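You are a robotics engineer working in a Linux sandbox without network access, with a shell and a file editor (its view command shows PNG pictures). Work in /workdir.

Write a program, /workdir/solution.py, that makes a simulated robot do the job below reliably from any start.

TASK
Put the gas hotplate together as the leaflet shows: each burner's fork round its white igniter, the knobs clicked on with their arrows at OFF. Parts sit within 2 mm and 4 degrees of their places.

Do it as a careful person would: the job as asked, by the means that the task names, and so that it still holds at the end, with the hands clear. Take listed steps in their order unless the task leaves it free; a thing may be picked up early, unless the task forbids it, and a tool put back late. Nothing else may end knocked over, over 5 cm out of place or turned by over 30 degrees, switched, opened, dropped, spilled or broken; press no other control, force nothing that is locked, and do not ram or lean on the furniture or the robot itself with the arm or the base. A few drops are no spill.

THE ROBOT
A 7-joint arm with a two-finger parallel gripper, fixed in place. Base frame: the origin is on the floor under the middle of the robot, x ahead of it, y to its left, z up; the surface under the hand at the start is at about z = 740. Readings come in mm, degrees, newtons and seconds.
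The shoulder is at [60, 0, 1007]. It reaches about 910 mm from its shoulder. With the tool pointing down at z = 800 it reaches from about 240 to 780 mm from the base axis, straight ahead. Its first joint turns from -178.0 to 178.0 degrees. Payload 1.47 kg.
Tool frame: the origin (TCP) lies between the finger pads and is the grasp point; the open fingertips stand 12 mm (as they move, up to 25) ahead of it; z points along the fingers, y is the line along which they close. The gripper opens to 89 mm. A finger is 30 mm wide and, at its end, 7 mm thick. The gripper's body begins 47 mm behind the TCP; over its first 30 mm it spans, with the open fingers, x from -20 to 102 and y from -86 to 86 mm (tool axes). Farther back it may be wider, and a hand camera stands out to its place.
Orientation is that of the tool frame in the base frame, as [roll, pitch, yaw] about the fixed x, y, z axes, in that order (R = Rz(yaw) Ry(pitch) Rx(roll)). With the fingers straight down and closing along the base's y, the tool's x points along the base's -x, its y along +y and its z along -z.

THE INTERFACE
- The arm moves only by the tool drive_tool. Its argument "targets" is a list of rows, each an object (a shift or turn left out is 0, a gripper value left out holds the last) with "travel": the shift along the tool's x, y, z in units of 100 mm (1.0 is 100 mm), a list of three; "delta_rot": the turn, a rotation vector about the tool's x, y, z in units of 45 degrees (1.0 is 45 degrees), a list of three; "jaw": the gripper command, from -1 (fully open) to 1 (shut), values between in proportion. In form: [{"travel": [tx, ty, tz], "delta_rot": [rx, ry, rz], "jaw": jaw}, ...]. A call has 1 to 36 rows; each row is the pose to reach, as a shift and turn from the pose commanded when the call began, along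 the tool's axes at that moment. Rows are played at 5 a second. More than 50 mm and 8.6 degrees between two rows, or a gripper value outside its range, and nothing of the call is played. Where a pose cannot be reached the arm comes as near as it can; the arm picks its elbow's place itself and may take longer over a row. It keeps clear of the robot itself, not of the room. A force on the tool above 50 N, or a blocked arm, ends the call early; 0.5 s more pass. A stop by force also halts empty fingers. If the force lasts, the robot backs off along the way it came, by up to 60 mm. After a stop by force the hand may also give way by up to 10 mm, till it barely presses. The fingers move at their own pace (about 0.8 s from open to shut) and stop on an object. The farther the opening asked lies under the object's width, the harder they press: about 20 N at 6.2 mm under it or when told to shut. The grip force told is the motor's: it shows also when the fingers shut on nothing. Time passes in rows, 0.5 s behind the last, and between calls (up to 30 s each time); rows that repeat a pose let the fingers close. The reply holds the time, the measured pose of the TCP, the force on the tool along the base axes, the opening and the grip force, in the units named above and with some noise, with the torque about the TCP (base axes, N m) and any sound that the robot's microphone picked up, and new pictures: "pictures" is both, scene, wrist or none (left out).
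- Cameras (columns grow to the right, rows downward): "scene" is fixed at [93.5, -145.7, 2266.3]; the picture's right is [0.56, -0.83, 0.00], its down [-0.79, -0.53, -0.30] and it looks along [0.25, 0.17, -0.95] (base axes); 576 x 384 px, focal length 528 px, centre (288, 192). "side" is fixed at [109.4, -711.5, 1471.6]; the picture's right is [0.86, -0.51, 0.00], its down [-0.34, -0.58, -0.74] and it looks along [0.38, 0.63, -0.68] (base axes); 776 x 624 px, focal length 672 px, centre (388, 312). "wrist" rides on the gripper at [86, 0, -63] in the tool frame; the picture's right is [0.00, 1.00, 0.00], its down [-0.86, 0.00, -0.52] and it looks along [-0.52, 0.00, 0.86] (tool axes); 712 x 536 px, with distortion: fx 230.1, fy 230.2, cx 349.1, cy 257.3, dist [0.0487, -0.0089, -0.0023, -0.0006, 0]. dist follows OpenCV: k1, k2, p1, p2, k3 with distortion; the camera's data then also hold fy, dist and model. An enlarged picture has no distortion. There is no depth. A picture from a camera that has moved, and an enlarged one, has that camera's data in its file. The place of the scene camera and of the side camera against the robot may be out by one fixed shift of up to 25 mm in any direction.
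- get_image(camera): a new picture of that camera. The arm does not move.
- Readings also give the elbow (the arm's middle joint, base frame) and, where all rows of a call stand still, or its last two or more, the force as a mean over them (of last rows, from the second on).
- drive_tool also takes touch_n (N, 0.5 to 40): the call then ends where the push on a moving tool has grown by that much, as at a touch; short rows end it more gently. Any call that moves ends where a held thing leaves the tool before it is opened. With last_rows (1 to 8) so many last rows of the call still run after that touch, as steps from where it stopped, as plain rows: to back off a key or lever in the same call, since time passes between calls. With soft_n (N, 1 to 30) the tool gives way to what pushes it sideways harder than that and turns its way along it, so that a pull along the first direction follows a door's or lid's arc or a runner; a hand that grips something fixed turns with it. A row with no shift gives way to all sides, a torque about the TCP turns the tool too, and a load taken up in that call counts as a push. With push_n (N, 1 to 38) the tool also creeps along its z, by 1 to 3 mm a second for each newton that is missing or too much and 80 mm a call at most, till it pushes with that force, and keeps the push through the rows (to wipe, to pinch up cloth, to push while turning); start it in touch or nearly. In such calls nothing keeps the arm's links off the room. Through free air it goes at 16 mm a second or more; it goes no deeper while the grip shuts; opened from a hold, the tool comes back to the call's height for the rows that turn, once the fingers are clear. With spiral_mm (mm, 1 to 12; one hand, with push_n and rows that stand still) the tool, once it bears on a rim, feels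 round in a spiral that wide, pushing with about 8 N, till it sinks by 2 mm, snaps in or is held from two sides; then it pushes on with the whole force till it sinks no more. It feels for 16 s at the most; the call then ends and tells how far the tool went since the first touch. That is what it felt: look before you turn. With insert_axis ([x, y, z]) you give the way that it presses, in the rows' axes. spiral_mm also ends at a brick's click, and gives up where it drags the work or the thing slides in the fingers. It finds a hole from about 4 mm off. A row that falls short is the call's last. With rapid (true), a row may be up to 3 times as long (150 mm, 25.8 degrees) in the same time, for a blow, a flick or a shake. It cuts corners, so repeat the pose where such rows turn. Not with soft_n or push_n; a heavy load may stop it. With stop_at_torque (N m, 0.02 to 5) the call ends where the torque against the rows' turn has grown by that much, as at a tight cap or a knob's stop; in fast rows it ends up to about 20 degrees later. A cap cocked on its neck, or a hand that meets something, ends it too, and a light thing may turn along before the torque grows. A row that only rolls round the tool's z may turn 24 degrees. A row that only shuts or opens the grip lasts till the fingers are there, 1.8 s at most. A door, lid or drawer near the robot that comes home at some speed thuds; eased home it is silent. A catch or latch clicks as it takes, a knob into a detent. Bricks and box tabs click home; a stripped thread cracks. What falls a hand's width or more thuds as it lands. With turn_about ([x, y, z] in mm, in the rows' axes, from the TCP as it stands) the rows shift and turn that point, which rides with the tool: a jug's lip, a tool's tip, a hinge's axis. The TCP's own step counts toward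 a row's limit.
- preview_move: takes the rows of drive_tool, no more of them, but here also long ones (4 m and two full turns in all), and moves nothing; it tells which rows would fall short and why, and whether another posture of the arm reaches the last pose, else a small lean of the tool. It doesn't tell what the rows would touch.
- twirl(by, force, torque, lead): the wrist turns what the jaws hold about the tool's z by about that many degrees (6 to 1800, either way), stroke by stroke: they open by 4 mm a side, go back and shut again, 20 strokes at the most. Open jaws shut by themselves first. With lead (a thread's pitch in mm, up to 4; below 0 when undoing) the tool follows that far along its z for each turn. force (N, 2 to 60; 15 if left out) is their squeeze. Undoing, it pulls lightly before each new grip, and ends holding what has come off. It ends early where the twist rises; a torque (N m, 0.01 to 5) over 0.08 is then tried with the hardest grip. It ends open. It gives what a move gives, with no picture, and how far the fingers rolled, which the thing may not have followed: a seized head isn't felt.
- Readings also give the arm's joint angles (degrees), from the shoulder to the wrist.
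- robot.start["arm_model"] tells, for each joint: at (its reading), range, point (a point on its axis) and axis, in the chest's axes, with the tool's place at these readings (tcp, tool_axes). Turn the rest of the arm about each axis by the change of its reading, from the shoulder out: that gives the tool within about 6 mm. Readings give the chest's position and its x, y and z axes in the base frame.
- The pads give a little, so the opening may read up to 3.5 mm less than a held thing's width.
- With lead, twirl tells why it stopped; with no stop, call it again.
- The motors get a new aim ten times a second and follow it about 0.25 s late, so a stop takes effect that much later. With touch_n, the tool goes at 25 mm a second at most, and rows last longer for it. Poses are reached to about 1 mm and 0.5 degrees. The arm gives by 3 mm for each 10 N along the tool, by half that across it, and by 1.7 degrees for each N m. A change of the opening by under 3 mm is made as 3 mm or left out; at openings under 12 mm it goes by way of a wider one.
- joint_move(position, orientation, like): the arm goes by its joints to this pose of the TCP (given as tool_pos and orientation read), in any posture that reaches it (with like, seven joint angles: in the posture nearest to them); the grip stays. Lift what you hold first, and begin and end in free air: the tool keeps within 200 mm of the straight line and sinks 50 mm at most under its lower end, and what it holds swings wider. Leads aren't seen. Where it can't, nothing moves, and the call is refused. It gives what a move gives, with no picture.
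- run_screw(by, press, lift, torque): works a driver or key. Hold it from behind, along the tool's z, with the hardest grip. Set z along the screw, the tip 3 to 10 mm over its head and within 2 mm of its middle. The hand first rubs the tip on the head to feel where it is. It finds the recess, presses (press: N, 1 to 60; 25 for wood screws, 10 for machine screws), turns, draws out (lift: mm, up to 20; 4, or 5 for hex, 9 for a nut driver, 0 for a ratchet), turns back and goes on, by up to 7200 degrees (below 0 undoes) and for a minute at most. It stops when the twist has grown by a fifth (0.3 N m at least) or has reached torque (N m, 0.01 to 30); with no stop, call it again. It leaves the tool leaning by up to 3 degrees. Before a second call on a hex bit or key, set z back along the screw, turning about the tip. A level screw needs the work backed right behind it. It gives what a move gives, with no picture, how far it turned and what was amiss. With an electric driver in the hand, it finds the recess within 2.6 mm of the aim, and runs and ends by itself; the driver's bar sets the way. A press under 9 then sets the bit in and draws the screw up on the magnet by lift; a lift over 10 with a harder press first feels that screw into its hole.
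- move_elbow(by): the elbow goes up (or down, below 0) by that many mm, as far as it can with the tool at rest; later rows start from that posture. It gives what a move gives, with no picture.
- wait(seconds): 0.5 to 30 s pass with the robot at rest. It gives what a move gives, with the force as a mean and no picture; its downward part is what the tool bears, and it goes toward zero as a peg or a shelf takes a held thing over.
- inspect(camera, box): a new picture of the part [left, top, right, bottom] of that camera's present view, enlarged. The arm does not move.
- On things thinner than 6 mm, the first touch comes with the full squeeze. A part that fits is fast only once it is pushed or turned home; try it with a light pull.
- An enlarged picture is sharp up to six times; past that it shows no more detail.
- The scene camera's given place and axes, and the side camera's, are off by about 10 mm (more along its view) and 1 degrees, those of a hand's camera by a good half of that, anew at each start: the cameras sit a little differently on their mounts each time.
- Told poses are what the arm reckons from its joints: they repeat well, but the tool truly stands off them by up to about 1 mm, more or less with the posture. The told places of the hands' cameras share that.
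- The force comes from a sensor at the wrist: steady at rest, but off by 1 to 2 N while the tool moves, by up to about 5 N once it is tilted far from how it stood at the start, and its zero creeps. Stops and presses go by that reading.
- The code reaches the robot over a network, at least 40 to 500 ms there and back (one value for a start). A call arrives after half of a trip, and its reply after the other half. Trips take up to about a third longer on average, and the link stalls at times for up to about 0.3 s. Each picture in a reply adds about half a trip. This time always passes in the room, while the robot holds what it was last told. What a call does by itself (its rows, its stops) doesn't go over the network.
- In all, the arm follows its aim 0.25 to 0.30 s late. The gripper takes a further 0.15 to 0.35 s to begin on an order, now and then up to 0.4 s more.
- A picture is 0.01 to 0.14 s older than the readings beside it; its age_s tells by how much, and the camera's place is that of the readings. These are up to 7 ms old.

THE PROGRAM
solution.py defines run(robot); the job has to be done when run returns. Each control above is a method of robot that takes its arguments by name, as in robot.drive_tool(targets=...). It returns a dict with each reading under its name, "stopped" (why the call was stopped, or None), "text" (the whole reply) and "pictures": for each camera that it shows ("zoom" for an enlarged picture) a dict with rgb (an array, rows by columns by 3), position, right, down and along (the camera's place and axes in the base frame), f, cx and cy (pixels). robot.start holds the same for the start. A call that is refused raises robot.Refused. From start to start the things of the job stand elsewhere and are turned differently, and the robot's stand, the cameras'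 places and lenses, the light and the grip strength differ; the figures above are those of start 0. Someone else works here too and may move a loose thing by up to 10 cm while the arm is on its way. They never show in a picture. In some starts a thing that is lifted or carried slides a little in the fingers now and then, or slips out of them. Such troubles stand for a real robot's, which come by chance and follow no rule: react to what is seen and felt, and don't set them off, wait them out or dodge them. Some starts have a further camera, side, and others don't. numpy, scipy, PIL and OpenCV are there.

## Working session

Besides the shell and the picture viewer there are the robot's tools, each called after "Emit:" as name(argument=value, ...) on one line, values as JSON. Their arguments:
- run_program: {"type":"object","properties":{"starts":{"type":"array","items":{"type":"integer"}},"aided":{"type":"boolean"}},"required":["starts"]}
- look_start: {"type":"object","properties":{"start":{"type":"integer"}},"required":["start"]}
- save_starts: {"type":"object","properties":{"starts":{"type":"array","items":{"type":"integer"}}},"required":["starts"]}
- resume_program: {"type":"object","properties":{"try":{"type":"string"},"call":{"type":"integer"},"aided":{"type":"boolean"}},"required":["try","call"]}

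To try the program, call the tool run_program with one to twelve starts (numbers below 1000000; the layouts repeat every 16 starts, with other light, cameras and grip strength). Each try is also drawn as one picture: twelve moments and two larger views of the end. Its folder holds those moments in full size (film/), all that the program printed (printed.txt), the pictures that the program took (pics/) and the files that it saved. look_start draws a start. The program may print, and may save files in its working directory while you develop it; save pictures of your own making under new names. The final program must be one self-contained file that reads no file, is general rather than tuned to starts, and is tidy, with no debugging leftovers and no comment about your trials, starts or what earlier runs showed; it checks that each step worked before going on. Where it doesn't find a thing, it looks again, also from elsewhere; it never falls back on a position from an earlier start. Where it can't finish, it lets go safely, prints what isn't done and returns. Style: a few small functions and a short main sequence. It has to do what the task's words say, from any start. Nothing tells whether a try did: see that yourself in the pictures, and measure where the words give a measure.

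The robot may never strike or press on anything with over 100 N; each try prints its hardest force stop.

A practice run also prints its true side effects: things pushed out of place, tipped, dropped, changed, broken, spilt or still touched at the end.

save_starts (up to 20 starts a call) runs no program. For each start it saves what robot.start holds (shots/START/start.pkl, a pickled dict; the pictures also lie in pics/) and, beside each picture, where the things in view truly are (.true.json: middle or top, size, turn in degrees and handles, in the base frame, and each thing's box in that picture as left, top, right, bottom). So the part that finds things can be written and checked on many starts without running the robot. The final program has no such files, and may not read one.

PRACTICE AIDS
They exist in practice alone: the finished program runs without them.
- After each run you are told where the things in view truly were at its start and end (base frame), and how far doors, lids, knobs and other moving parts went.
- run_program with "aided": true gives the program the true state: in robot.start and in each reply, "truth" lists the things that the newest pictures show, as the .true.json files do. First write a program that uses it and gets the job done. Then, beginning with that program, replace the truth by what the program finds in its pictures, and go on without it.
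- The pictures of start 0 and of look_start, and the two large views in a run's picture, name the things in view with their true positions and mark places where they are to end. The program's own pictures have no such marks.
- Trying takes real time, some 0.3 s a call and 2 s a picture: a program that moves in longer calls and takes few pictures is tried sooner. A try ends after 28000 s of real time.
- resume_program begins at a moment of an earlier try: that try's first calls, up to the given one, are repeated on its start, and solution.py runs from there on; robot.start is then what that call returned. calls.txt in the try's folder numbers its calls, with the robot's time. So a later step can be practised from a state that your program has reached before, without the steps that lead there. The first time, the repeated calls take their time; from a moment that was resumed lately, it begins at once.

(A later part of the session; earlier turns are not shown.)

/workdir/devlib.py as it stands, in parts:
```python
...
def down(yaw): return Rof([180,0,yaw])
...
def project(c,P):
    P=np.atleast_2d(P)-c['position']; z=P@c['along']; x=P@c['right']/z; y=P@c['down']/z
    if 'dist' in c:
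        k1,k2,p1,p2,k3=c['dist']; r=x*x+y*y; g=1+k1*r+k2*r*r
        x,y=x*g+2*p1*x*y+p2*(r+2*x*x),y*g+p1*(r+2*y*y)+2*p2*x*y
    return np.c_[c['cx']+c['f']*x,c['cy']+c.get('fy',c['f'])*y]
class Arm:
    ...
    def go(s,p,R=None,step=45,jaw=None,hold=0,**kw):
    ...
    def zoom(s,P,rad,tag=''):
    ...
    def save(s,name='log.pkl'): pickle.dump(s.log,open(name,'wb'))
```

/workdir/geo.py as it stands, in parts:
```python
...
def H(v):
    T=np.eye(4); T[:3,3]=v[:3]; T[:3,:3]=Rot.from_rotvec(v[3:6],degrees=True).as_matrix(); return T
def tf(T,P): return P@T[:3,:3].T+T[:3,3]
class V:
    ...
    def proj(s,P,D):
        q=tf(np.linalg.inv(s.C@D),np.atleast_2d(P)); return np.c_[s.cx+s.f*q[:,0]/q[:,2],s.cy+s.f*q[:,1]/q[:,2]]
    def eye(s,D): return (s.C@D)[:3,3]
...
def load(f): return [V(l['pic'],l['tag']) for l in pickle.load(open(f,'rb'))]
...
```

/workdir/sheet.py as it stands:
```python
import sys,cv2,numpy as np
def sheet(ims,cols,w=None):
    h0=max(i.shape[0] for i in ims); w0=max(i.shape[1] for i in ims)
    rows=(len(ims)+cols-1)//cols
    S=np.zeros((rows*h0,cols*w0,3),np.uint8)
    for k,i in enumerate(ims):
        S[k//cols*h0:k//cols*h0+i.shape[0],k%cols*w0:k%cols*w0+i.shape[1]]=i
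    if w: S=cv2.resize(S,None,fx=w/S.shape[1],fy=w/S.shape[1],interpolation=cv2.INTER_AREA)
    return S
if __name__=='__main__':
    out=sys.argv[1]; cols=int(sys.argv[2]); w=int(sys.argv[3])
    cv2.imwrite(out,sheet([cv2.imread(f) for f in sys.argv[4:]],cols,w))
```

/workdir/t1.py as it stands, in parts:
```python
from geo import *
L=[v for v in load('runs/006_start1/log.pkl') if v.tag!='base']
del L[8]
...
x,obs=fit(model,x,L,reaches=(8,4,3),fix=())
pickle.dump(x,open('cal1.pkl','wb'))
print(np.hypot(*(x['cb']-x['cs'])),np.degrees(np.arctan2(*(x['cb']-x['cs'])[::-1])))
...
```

View /workdir/v/a.png

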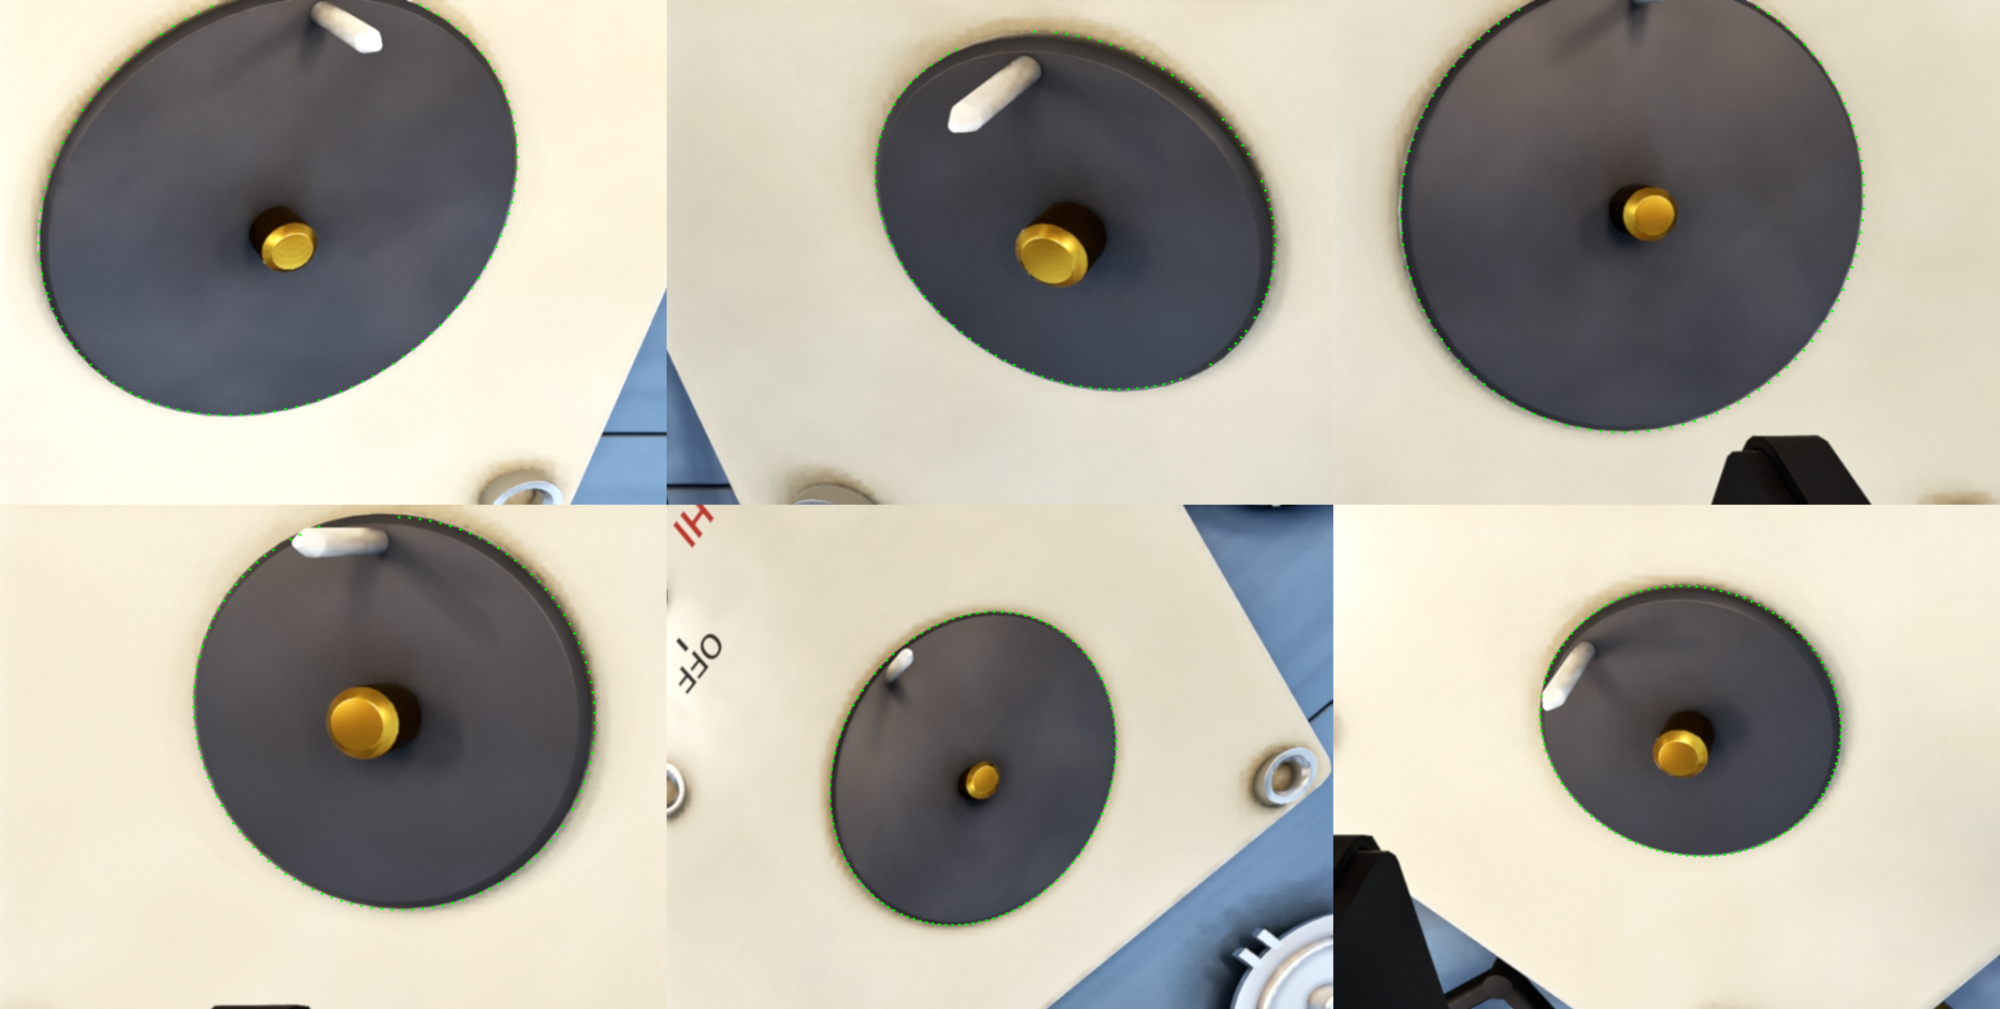

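```bash
cd /workdir; cat > t2.py <<'E'
from geo import *
x=pickle.load(open('cal1.pkl','rb')); D=H(x['D'])
yaw=np.degrees(np.arctan2(*(x['cs']-x['cb'])[::-1])); B=H(np.r_[x['cb'],x['z'],0,0,yaw]); print(yaw)
L=load('runs/006_start1/log.pkl')
def rectB(v,z):
    res=.3; X,Y=np.meshgrid(np.arange(-140,380,res),np.arange(140,-220,-res))
    uv=v.proj(tf(B,np.c_[X.ravel(),Y.ravel(),np.full(X.size,z)]),D).astype(np.float32).reshape(*X.shape,2)
    im=cv2.remap(v.rgb[...,::-1].copy(),uv[...,0],uv[...,1],cv2.INTER_CUBIC)
    for g in range(-140,380,20): cv2.line(im,(int((g+140)/res),0),(int((g+140)/res),2000),(0,160,0),1); cv2.putText(im,str(g),(int((g+140)/res),12),0,.45,(0,0,255))
    for g in range(-220,140,20): cv2.line(im,(0,int((140-g)/res)),(2000,int((140-g)/res)),(0,160,0),1); cv2.putText(im,str(g),(0,int((140-g)/res)),0,.45,(0,0,255))
    return im
cv2.imwrite('v/a.png',rectB(L[3],0))
E
python3 t2.py
```

```text
-89.35019169613587
```

View /workdir/v/a.png

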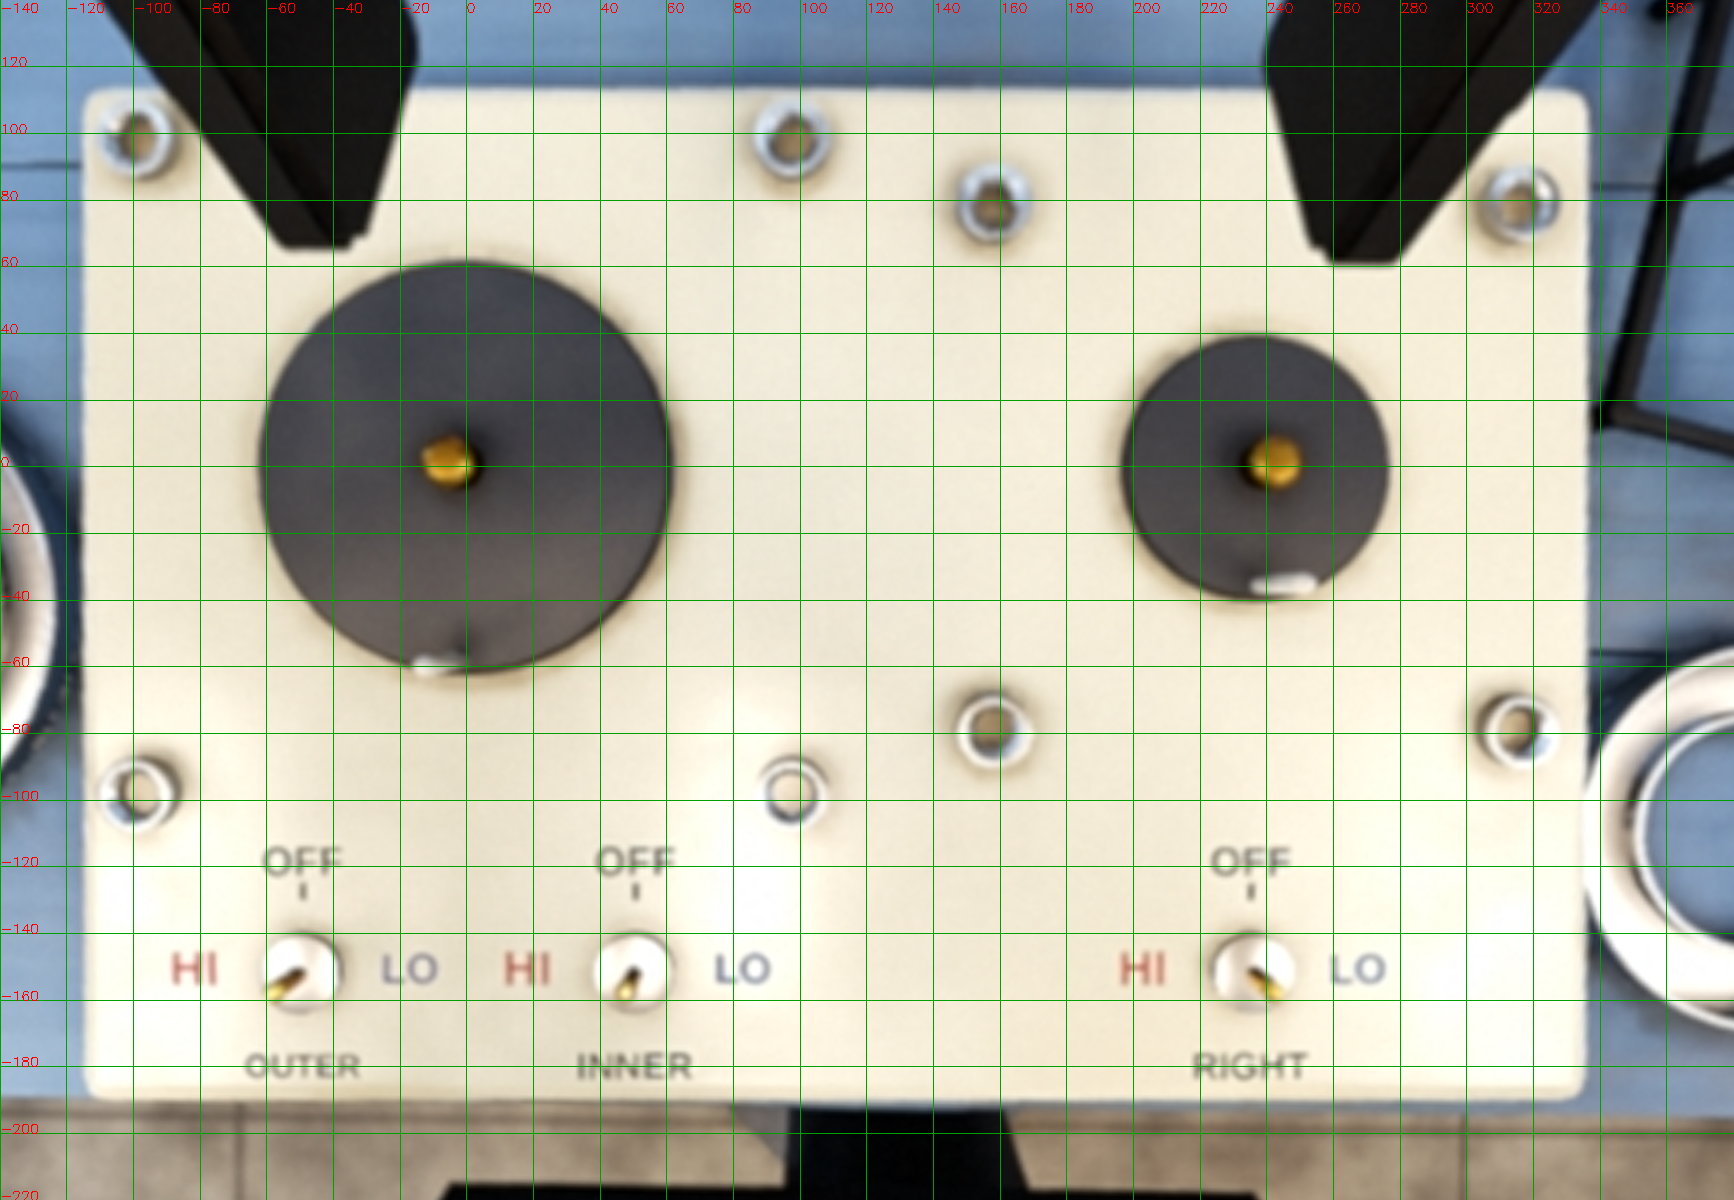

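```bash
cd /workdir; cat > t3.py <<'E'
from geo import *
x=pickle.load(open('cal1.pkl','rb')); D=H(x['D'])
yaw=np.degrees(np.arctan2(*(x['cs']-x['cb'])[::-1])); B=H(np.r_[x['cb'],x['z'],0,0,yaw])
L=load('runs/007_start1/log.pkl')
def prof(v,c,half,step=5,u=None,D=D,zlo=None):
    e=v.eye(D); d=(np.array(c)-e)[:2]; d/=np.linalg.norm(d)
    u=np.array([d[1],-d[0],0]) if u is None else np.array(u)
    res=half/330; lo=-half*.3 if zlo is None else zlo; hi=lo+half*1.45
    S,Z=np.meshgrid(np.arange(660)*res-half,hi-np.arange(480)*res)
    P=np.array(c)+S[...,None]*u+Z[...,None]*np.array([0,0,1.])
    uv=v.proj(P.reshape(-1,3),D).astype(np.float32).reshape(*S.shape,2)
    im=cv2.remap(v.rgb[...,::-1].copy(),uv[...,0],uv[...,1],cv2.INTER_CUBIC); im=(255*(im/255)**.6).astype(np.uint8)
    ov=im.copy()
    for g in range(-200,200,step):
        a=int(round((g+half)/res)); cv2.line(ov,(a,0),(a,2000),(0,255,0),1); cv2.putText(im,str(g),(a,12),0,.35,(0,0,255)); cv2.putText(ov,str(g),(a,12),0,.35,(0,0,255))
        a=int(round((hi-g)/res)); cv2.line(ov,(0,a),(2000,a),(0,255,0),1); cv2.putText(im,str(g),(0,a),0,.4,(0,0,255)); cv2.putText(ov,str(g),(0,a),0,.4,(0,0,255))
    return cv2.addWeighted(im,.65,ov,.35,0)
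if __name__=='__main__':
    b=lambda *p: tf(B,np.array(p,float))
    ims=[prof(L[9],b(0,0,0),20),prof(L[10],b(0,-57,0),30),prof(L[12],b(-50,-151,0),18,2),prof(L[14],b(-98,98,0),15,2),
     prof(L[15],[698,254,740],65),prof(L[22],[698,254,740],55),prof(L[16],[723,119,740],55),prof(L[17],[734,-20,740],55),prof(L[17],[712,-134,740],35),
     prof(L[18],[432,553,740],22,2),prof(L[24],[789,-393,740],35),prof(L[27],[476,-533,740],25,2)]
    cv2.imwrite('v/a.png',sheet(ims,3))
E
python3 t3.py
```

```text
(no output)
```

View /workdir/v/a.png

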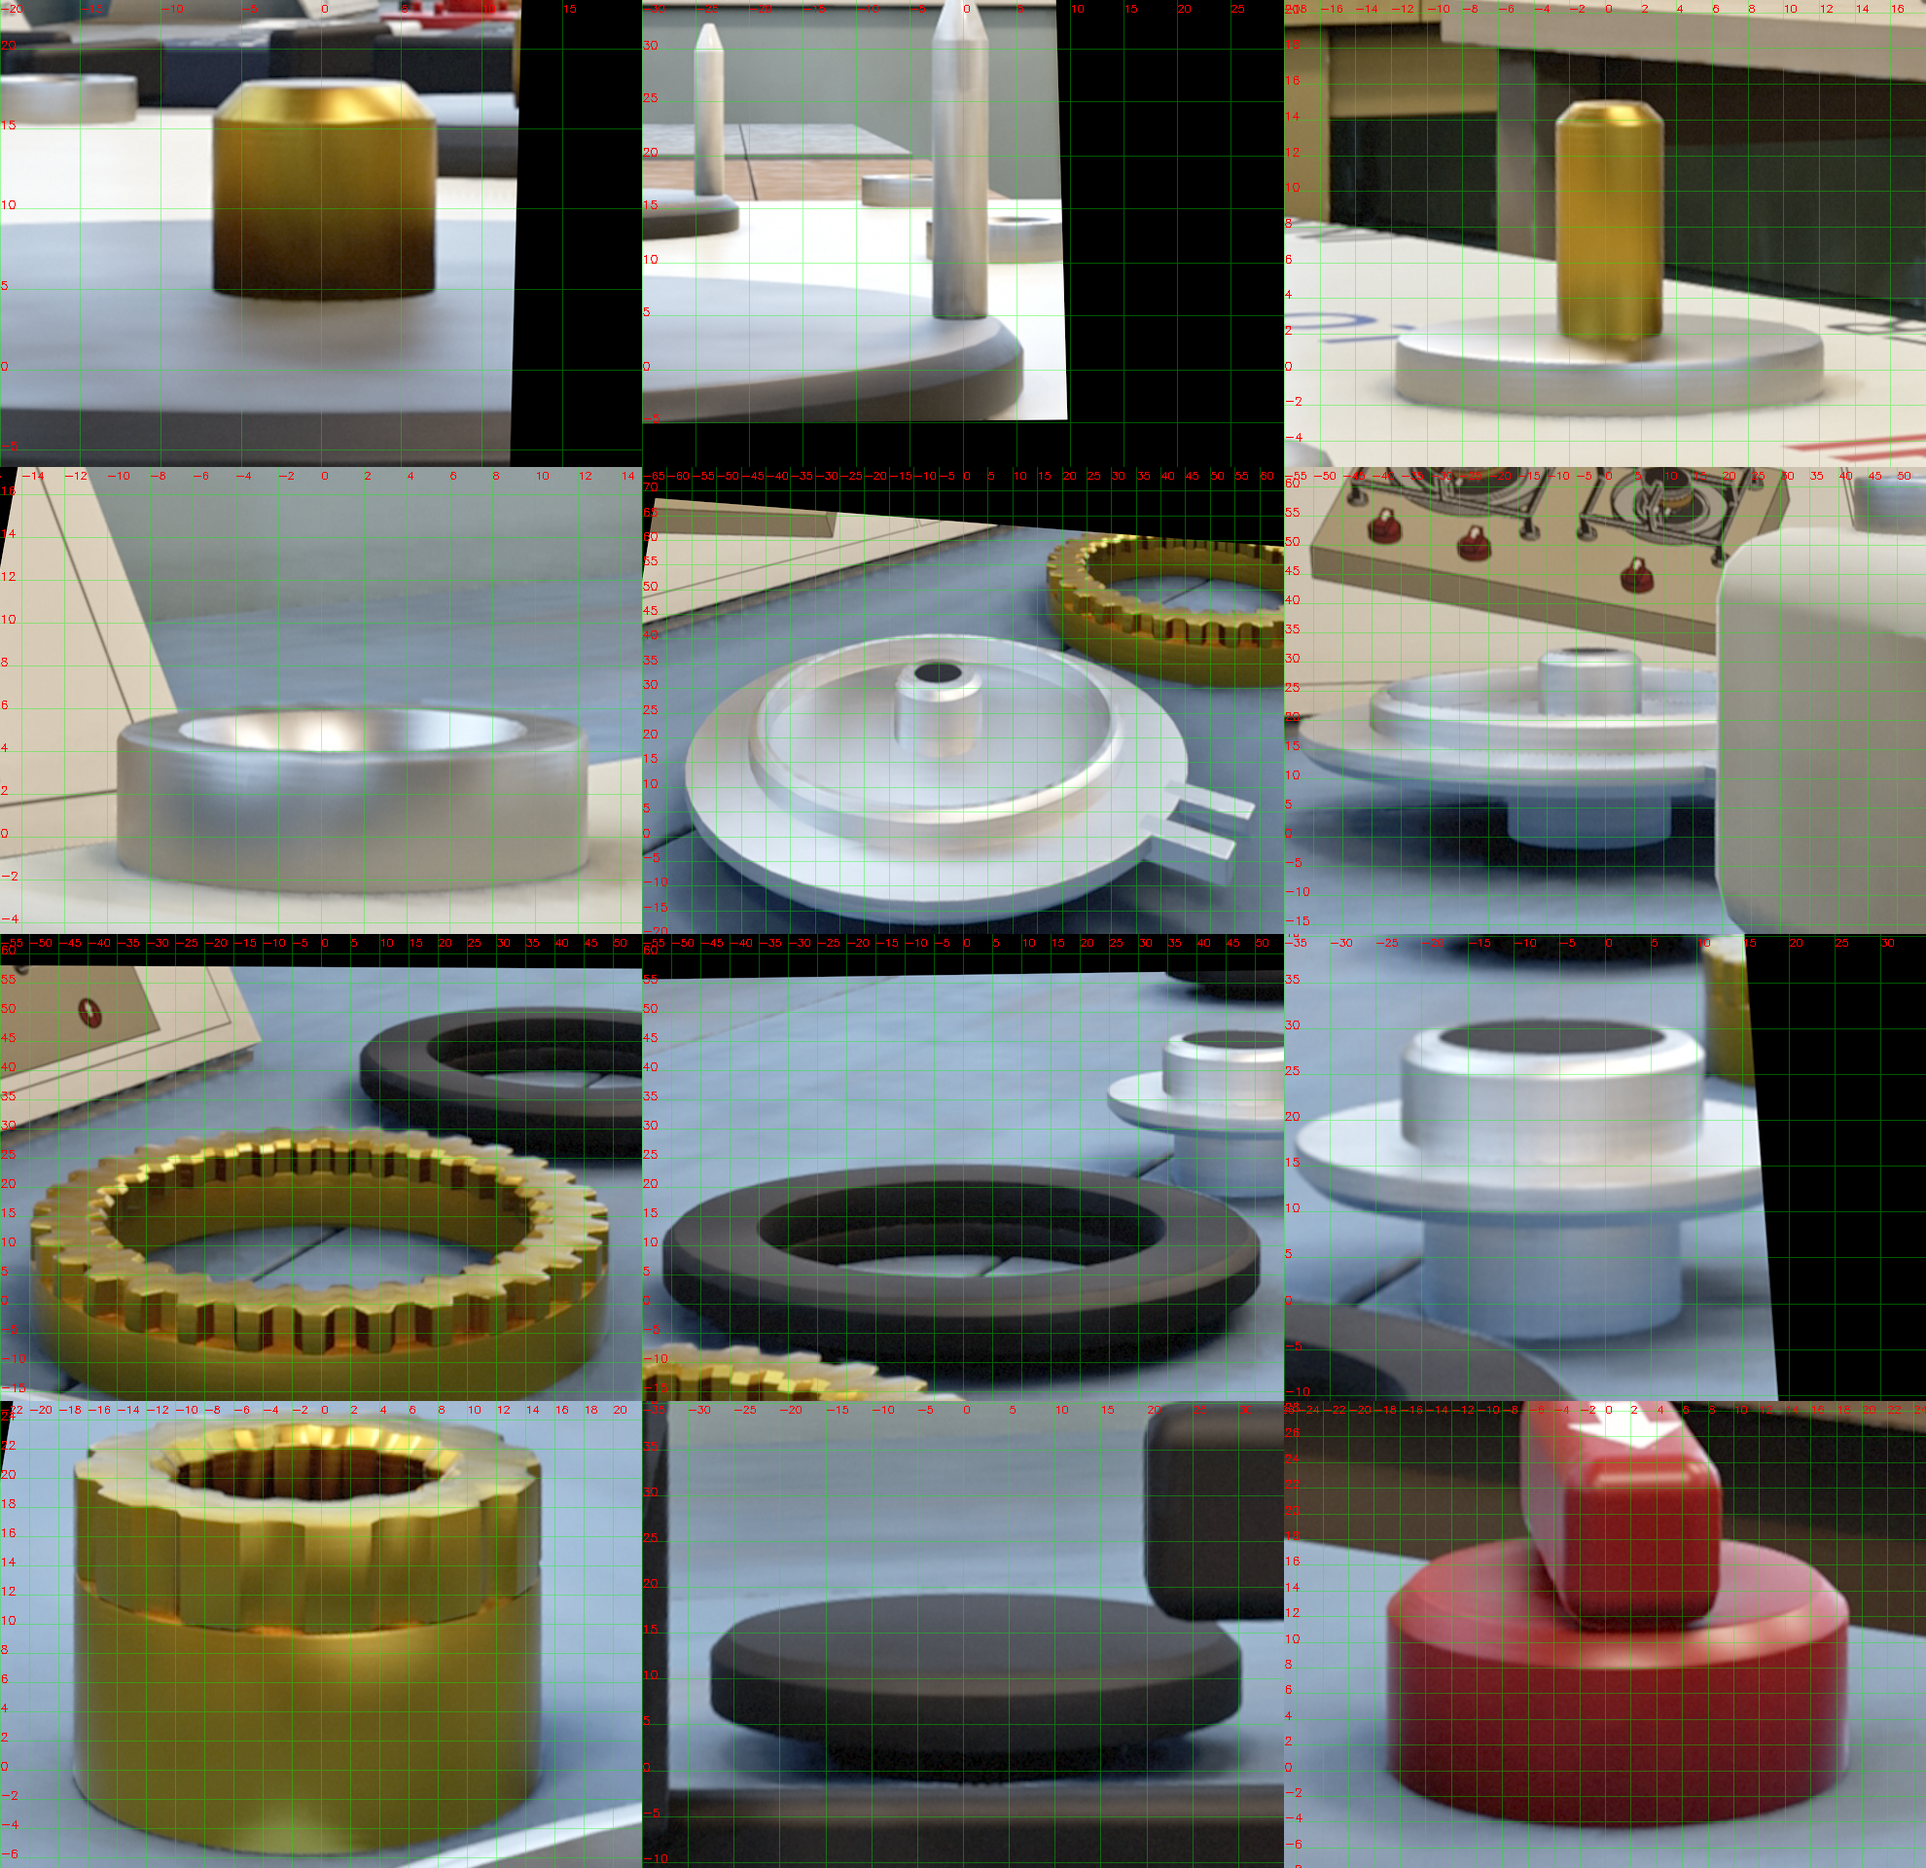

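```bash
cd /workdir; cat > m.py <<'E'
def run(robot):
    import builtins
    a=Arm(robot); P=builtins.print
    f=open('log.txt','w'); globals()['print']=lambda *x:P(*x,file=f,flush=True)
    a.go([450,100,950],down(90)); o=robot.move_elbow(by=200); P(o['text'][-420:])
    a.go([440,45,900],down(60),jaw=-1)
    side=robot.start['pictures']['side']
    def sz(r=45):
        u=project(side,a.p+[0,0,5])[0]; z=robot.inspect(camera='side',box=[int(u[0]-r*1.25),int(u[1]-r),int(u[0]+r*1.25),int(u[1]+r)])['pictures']['zoom']
        a.log.append(dict(tag='side',pic=z,pos=a.last['tool_pos'],ori=a.last['orientation'],w=a.last['width']))
    sz(90)
    a.go(a.p,jaw=0.3,hold=3); sz(52)
    a.go(a.p,down(150)); sz(90); sz(52)
    for j in (-1,-.5,0,.3,.6,.8,1):
        a.go([440,45,835],down(0),jaw=j,hold=3)
        a.zoom(a.p+[0,0,-10],60,'fing'); a.log[-1]['w']=a.last['width']
        o=a.go([440,45,805],step=2,touch_n=2)
        o2=robot.wait(seconds=.5)
        P(j,o['width'],o['tool_pos'],o['ft_force'],o['stopped'],o2['tool_pos'],o2['ft_force'])
    P(o['text'])
    a.go([440,45,870],down(0))
    rng=np.random.default_rng(0)
    for k in range(14):
        d=rng.normal(size=3)*[.3,.3,1,1,5,30,.5,.5,.5,30,.5,.5,.5,.5][k]; d[2]=abs(d[2])
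        o=a.go(a.p+d,hold=k%2); e=np.array(o['tool_pos'])-a.p; o2=robot.wait(seconds=1)
        P(np.round(d,1),np.round(e,1),np.round(np.array(o2['tool_pos'])-a.p,1),o2['orientation'])
    a.save()
E
cat devlib.py m.py > solution.py
```

```text
(no output)
```

Emit:
run_program(starts=[1])

```text
start 1: the program ran to its end; ended at 91 s after 66 calls; force stops 0; side effects: none; picture: runs/008_start1/film.png
truly, at the start (base frame, mm): hotplate base middle [428.0, 54.0, 789.0], turned -89.0 degrees; large drip ring middle [409.0, 417.0, 747.0], turned -94.0 degrees; large burner body middle [698.0, 254.0, 756.0], turned -77.0 degrees; large flame ring middle [723.0, 119.0, 748.0], turned -89.0 degrees; black ring cap middle [734.0, -20.0, 747.0], turned -3.0 degrees; inner flame crown middle [432.0, 553.0, 750.0], turned -74.0 degrees; inner burner disc middle [317.0, 598.0, 747.0], turned 27.0 degrees; large grate middle [701.0, 552.0, 774.0], turned -155.0 degrees; small drip ring middle [337.0, -276.0, 747.0], turned -91.0 degrees; small burner body middle [712.0, -134.0, 755.0], turned -66.0 degrees; small flame ring middle [715.0, -294.0, 748.0], turned -69.0 degrees; small burner disc middle [789.0, -393.0, 747.0], turned -169.0 degrees; small grate middle [539.0, -300.0, 774.0], turned -104.0 degrees; red gas knob middle [338.0, -448.0, 754.0], turned 173.0 degrees; red gas knob middle [476.0, -533.0, 754.0], turned 39.0 degrees; red gas knob middle [399.0, -471.0, 754.0], turned 15.0 degrees
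truly, at the end (base frame, mm): hotplate base middle [428.0, 54.0, 789.0], turned -89.0 degrees; large drip ring middle [409.0, 417.0, 747.0], turned -94.0 degrees; large burner body middle [698.0, 254.0, 756.0], turned -77.0 degrees; large flame ring middle [723.0, 119.0, 748.0], turned -89.0 degrees; black ring cap middle [734.0, -20.0, 747.0], turned -3.0 degrees; inner flame crown middle [432.0, 553.0, 750.0], turned -74.0 degrees; inner burner disc middle [317.0, 598.0, 747.0], turned 27.0 degrees; large grate middle [701.0, 552.0, 774.0], turned -155.0 degrees; small drip ring middle [337.0, -276.0, 747.0], turned -91.0 degrees; small burner body middle [712.0, -134.0, 755.0], turned -66.0 degrees; small flame ring middle [715.0, -294.0, 748.0], turned -69.0 degrees; small burner disc middle [789.0, -393.0, 747.0], turned -169.0 degrees; small grate middle [539.0, -300.0, 774.0], turned -104.0 degrees; red gas knob middle [338.0, -448.0, 754.0], turned 173.0 degrees; red gas knob middle [476.0, -533.0, 754.0], turned 39.0 degrees; red gas knob middle [399.0, -471.0, 754.0], turned 15.0 degrees
ot [440.4, 45.3, 824.0] [0.0, 0.1, 0.4]
0.3 30.8 [440.1, 45.0, 825.3] [0.0, 0.2, 1.1] stopped in row 8: the force on the tool changed by as much as was asked; the commanded pose now lies on the row's line, as far along as the tool got [440.2, 45.0, 825.3] [0.0, 0.2, 0.3]
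0.6 17.7 [440.4, 45.1, 825.4] [0.2, 0.0, 0.2] stopped in row 7: the force on the tool changed by as much as was asked; the commanded pose now lies on the row's line, as far along as the tool got [440.6, 45.1, 825.4] [0.1, 0.0, 0.0]
0.8 9.5 [439.4, 44.4, 825.5] [-0.2, -0.3, 0.2] stopped in row 7: the force on the tool changed by as much as was asked; the commanded pose now lies on the row's line, as far along as the tool got [439.6, 44.4, 825.5] [-0.2, -0.1, 0.2]
1 0.0 [439.8, 45.2, 824.8] [-0.3, 0.1, 0.7] stopped in row 8: the force on the tool changed by as much as was asked; the commanded pose now lies on the row's line, as far along as the tool got [439.9, 45.2, 824.8] [0.2, -0.2, 0.3]
time: 51.6
tool_pos: [439.8, 45.2, 824.8]
orientation: [-180.0, 0.0, 0.0]
ft_force: [-0.3, 0.1, 0.7]
torque: [-0.01, 0.03, 0.0]
width: 0.0
gripper_force: 19.2
joint angles: [25.0, -2.3, -18.4, 145.8, -1.1, 36.3, 7.6]
elbow: [101.8, 1.0, 1301.9]
joints allow a turn about the tool's z of: [160.0, -180.0]
chest position: [-0.1, 0.1, 1006.9]
chest axes: [[1.0, 0.0, 0.0], [0.0, 1.0, 0.0], [0.0, 0.0, 1.0]]
stopped in row 8: the force on the tool changed by as much as was asked; the commanded pose now lies on the row's line, as far along as the tool got
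[ 0.  -0.   0.2] [-0.2 -0.2 -0.5] [-0.2 -0.2 -0.5] [-180.0, 0.0, 0.1]
[ 0.  -0.2  0.1] [-0.3  0.  -0.6] [-0.3  0.  -0.6] [-180.0, 0.0, 0.1]
[1.3 0.9 0.7] [-0.4 -0.  -0.1] [-0.5 -0.  -0.2] [-180.0, 0.0, 0.1]
[-1.3 -0.6  0. ] [-0.5 -0.4 -0.3] [-0.4 -0.3 -0.2] [-180.0, 0.0, 0.1]
[-11.6  -1.1   6.2] [-0.3 -0.  -0.3] [-0.1 -0.1 -0.3] [-180.0, 0.0, 0.1]
[-22.  -16.3   9.5] [-0.5 -0.2 -0.1] [-0.2 -0.   0. ] [-180.0, 0.0, 0.1]
[0.2 0.5 0.1] [-0.4 -0.5 -0. ] [-0.4 -0.5 -0. ] [-180.0, 0.0, 0.1]
[ 0.7 -0.3  0.2] [ 0.1 -0.3 -0.2] [ 0.1 -0.3 -0.3] [-180.0, 0.0, 0.1]
[0.5 0.  0.4] [ 0.5 -0.7  0.4] [ 0.4 -0.7  0.3] [-180.0, 0.0, 0.1]
[-27.7 -13.7   6.6] [ 0.1 -0.2 -0.6] [ 0.3 -0.1 -0.5] [-180.0, 0.0, 0.1]
[-0.5 -0.1  0.1] [ 0.8 -0.  -0.6] [ 0.8 -0.  -0.6] [-180.0, 0.0, 0.1]
[0.3 0.1 0.2] [ 0.5 -0.2  0.2] [ 0.5 -0.2  0.1] [-180.0, 0.0, 0.1]
[-0.3 -0.1  0.4] [ 0.9 -0.1 -0.2] [ 0.9 -0.1 -0.2] [-180.0, 0.0, 0.1]
[ 0.7 -0.6  0.8] [-0.1  0.3  0.2] [-0.1  0.3  0.1] [-180.0, 0.0, 0.1]
```

```bash
cd /workdir; head -c 3000 runs/008_start1/printed.txt | cut -c1-330; python3 - <<'E'
import cv2,glob,pickle
from sheet import sheet
L=pickle.load(open('runs/008_start1/log.pkl','rb'))
ims=[l['pic']['rgb'][...,::-1] for l in L]
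ims=[(255*(i/255)**.55).astype('uint8') for i in ims]
cv2.imwrite('v/a.png',sheet(ims[0:4]+ims[4:5]+ims[7:10]+ims[10:],3,2000))
E
```

```text
time: 4.1
tool_pos: [450.1, 99.6, 949.8]
orientation: [-179.8, 0.1, 90.1]
ft_force: [-0.1, -0.1, 0.5]
torque: [0.02, -0.02, 0.01]
width: 88.7
gripper_force: 0.1
joint angles: [36.0, -12.2, -20.6, 131.9, -5.0, 59.9, -71.7]
elbow: [60.2, -23.0, 1304.1]
out of reach, approached as far as the arm can: row 1
chest position: [-0.1, 0.1, 1006.9]
chest axes: [[1.0, 0.0, 0.0], [0.0, 1.0, 0.0], [0.0, 0.0, 1.0]]
-1 88.7 [439.6, 45.0, 812.7] [-0.3, -0.1, 0.6] stopped in row 13: the force on the tool changed by as much as was asked; the commanded pose now lies on the row's line, as far along as the tool got [439.7, 45.0, 812.8] [-0.3, -0.1, 0.4]
-0.5 66.8 [440.1, 44.9, 820.1] [-0.1, -0.5, 0.5] stopped in row 10: the force on the tool changed by as much as was asked; the commanded pose now lies on the row's line, as far along as the tool got [440.2, 44.9, 820.1] [0.0, -0.3, 0.5]
0 44.9 [440.2, 45.3, 824.0] [-0.1, -0.1, 0.7] stopped in row 7: the force on the tool changed by as much as was asked; the commanded pose now lies on the row's line, as far along as the tool got [440.4, 45.3, 824.0] [0.0, 0.1, 0.4]
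0.3 30.8 [440.1, 45.0, 825.3] [0.0, 0.2, 1.1] stopped in row 8: the force on the tool changed by as much as was asked; the commanded pose now lies on the row's line, as far along as the tool got [440.2, 45.0, 825.3] [0.0, 0.2, 0.3]
0.6 17.7 [440.4, 45.1, 825.4] [0.2, 0.0, 0.2] stopped in row 7: the force on the tool changed by as much as was asked; the commanded pose now lies on the row's line, as far along as the tool got [440.6, 45.1, 825.4] [0.1, 0.0, 0.0]
0.8 9.5 [439.4, 44.4, 825.5] [-0.2, -0.3, 0.2] stopped in row 7: the force on the tool changed by as much as was asked; the commanded pose now lies on the row's line, as far along as the tool got [439.6, 44.4, 825.5] [-0.2, -0.1, 0.2]
1 0.0 [439.8, 45.2, 824.8] [-0.3, 0.1, 0.7] stopped in row 8: the force on the tool changed by as much as was asked; the commanded pose now lies on the row's line, as far along as the tool got [439.9, 45.2, 824.8] [0.2, -0.2, 0.3]
time: 51.6
tool_pos: [439.8, 45.2, 824.8]
orientation: [-180.0, 0.0, 0.0]
ft_force: [-0.3, 0.1, 0.7]
torque: [-0.01, 0.03, 0.0]
width: 0.0
gripper_force: 19.2
joint angles: [25.0, -2.3, -18.4, 145.8, -1.1, 36.3, 7.6]
elbow: [101.8, 1.0, 1301.9]
joints allow a turn about the tool's z of: [160.0, -180.0]
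chest position: [-0.1, 0.1, 1006.9]
chest axes: [[1.0, 0.0, 0.0], [0.0, 1.0, 0.0], [0.0, 0.0, 1.0]]
stopped in row 8: the force on the tool changed by as much as was asked; the commanded pose now lies on the row's line, as far along as the tool got
[ 0.  -0.   0.2] [-0.2 -0.2 -0.5] [-0.2 -0.2 -0.5] [-180.0, 0.0, 0.1]
[ 0.  -0.2  0.1] [-0.3  0.  -0.6] [-0.3  0.  -0.6] [-180.0, 0.0, 0.1]
[1.3 0.9 0.7] [-0.4 -0.  -0.1] [-0.5 -0.  -0.2] [-180.0, 0.0, 0.1]
[-1.3 -0.6  0. ] [-0.5 -0.4 -0.3] [-0.4 -0.3 -0.2] [-180.0, 0.0, 0.1]
[-11.6  -1.1   6.2] [-0.3 -0.  -0.3] [-0.1 -0.1 -0.3] [-180.0, 0.0, 0.1]
[-22.  -16.3   9.5] [-0.5 -0.2 -0.1] [-0.2 -0.   0. ] [-1
```

View /workdir/v/a.png

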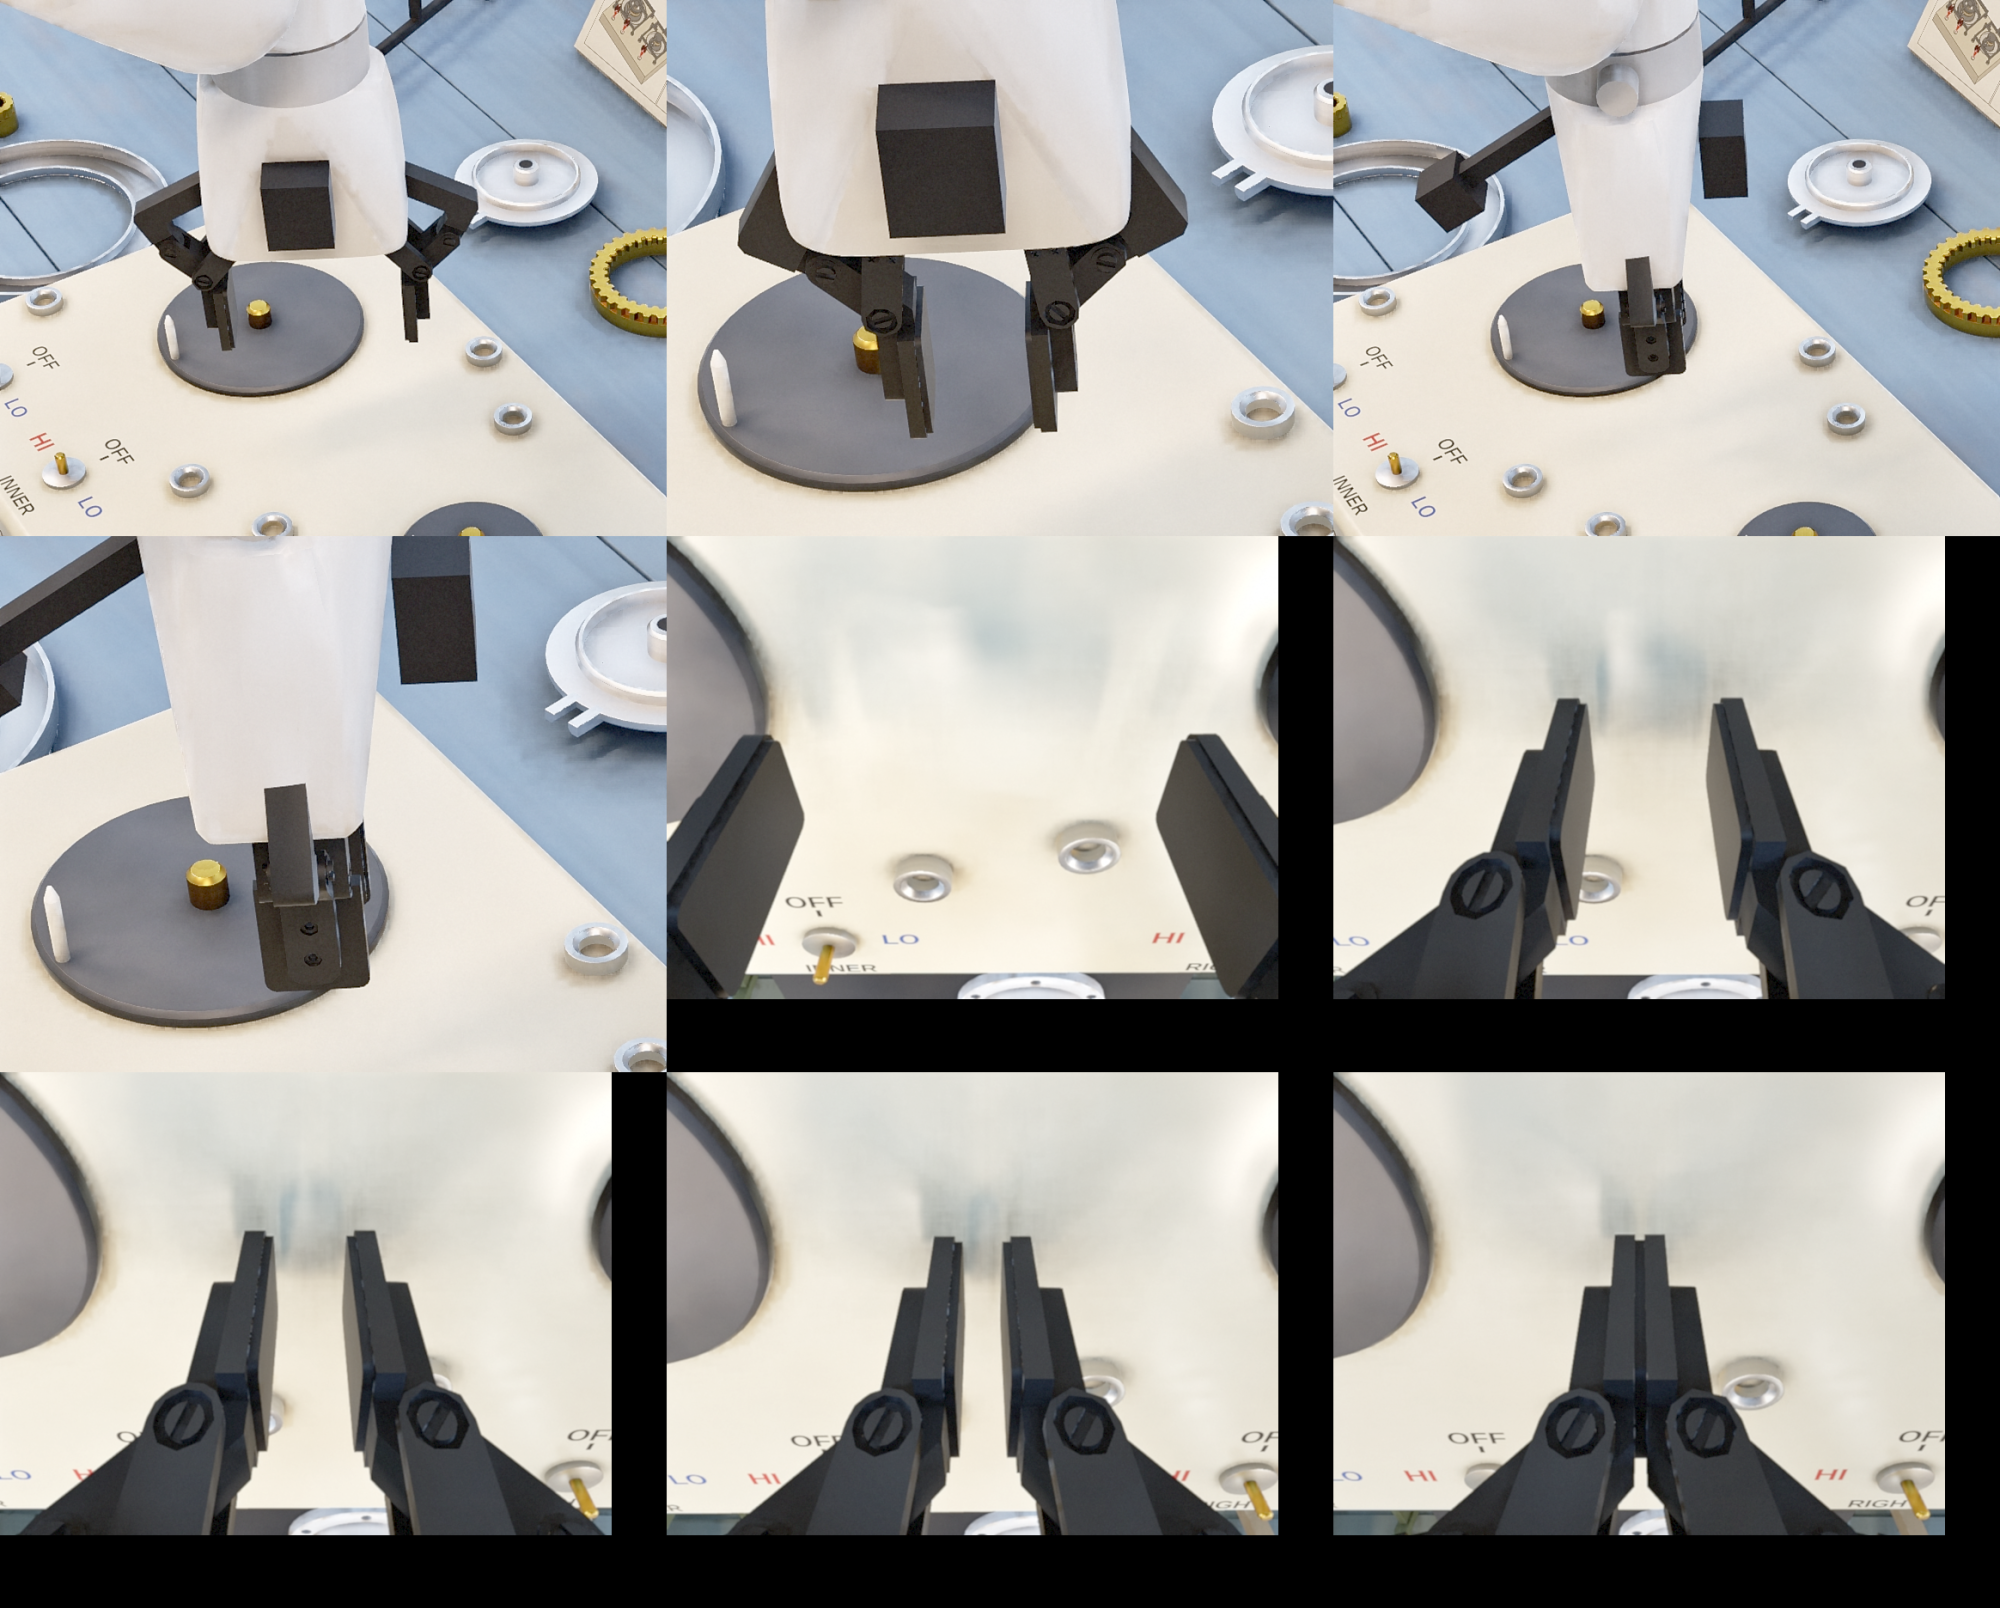

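```bash
cd /workdir; cat > t4.py <<'E'
from geo import *
from t3 import prof,D
L5=load('runs/005_start1/log.pkl'); L7=load('runs/007_start1/log.pkl')
R=pickle.load(open('runs/008_start1/log.pkl','rb'))
def grid(v,T,z,half,step=5,g=.6):
    res=half/330; X,Y=np.meshgrid(np.arange(660)*res-half,half-np.arange(660)*res)
    uv=v.proj(tf(T,np.c_[X.ravel(),Y.ravel(),np.full(X.size,z)]),D).astype(np.float32).reshape(*X.shape,2)
    im=cv2.remap(v.rgb[...,::-1].copy(),uv[...,0],uv[...,1],cv2.INTER_CUBIC); im=(255*(im/255)**g).astype(np.uint8); ov=im.copy()
    for k in range(-200,200,step):
        a=int(round((k+half)/res)); cv2.line(ov,(a,0),(a,2000),(0,255,0),1); b=int(round((half-k)/res)); cv2.line(ov,(0,b),(2000,b),(0,255,0),1)
        for o in(im,ov): cv2.putText(o,str(k),(a,12),0,.35,(0,0,255)); cv2.putText(o,str(k),(0,b),0,.4,(0,0,255))
    return cv2.addWeighted(im,.7,ov,.3,0)
if __name__=='__main__':
    g=lambda n:[v for v in L5 if v.tag==n]
    l=R[-1]; v=V(l['pic']); T=np.eye(4); T[:3,:3]=Rot.from_euler('xyz',l['ori'],degrees=True).as_matrix(); T[:3,3]=l['pos']
    # tool plane x=const: axes y,z
    A=T@np.array([[0,0,1,0],[1,0,0,0],[0,1,0,0],[0,0,0,1.]])
    yl=lambda x,y,a:H([x,y,740,0,0,a])
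    ims=[grid(v,A,8,30,2,.45),grid(g('red gas knob')[0],yl(338,-448,173),27,22,2),grid(g('small burner body')[0],yl(712,-134,-66)@H([0,6,0,0,0,0]),17.5,45),
      grid(g('large burner body')[1],yl(698,254,-77)@H([0,6,0,0,0,0]),17.5,66),grid(g('small grate')[1],yl(539,-300,-104),68,100,10),grid(g('small drip ring')[1],yl(337,-276,0),14,75,10),
      prof(L7[21],[701,552,740]+np.array([0,0,0]),110,10,u=[np.sin(np.radians(25)),-np.cos(np.radians(25)),0]),
      prof(L7[21],[701,552,740]-98*np.array([np.cos(np.radians(25)),np.sin(np.radians(25)),0]),110,10,u=[np.sin(np.radians(25)),-np.cos(np.radians(25)),0]),
      prof(L7[20],[409,417,740],100,10,zlo=-70)]
    cv2.imwrite('v/a.png',sheet(ims,3))
E
python3 t4.py
```

```text
(no output)
```

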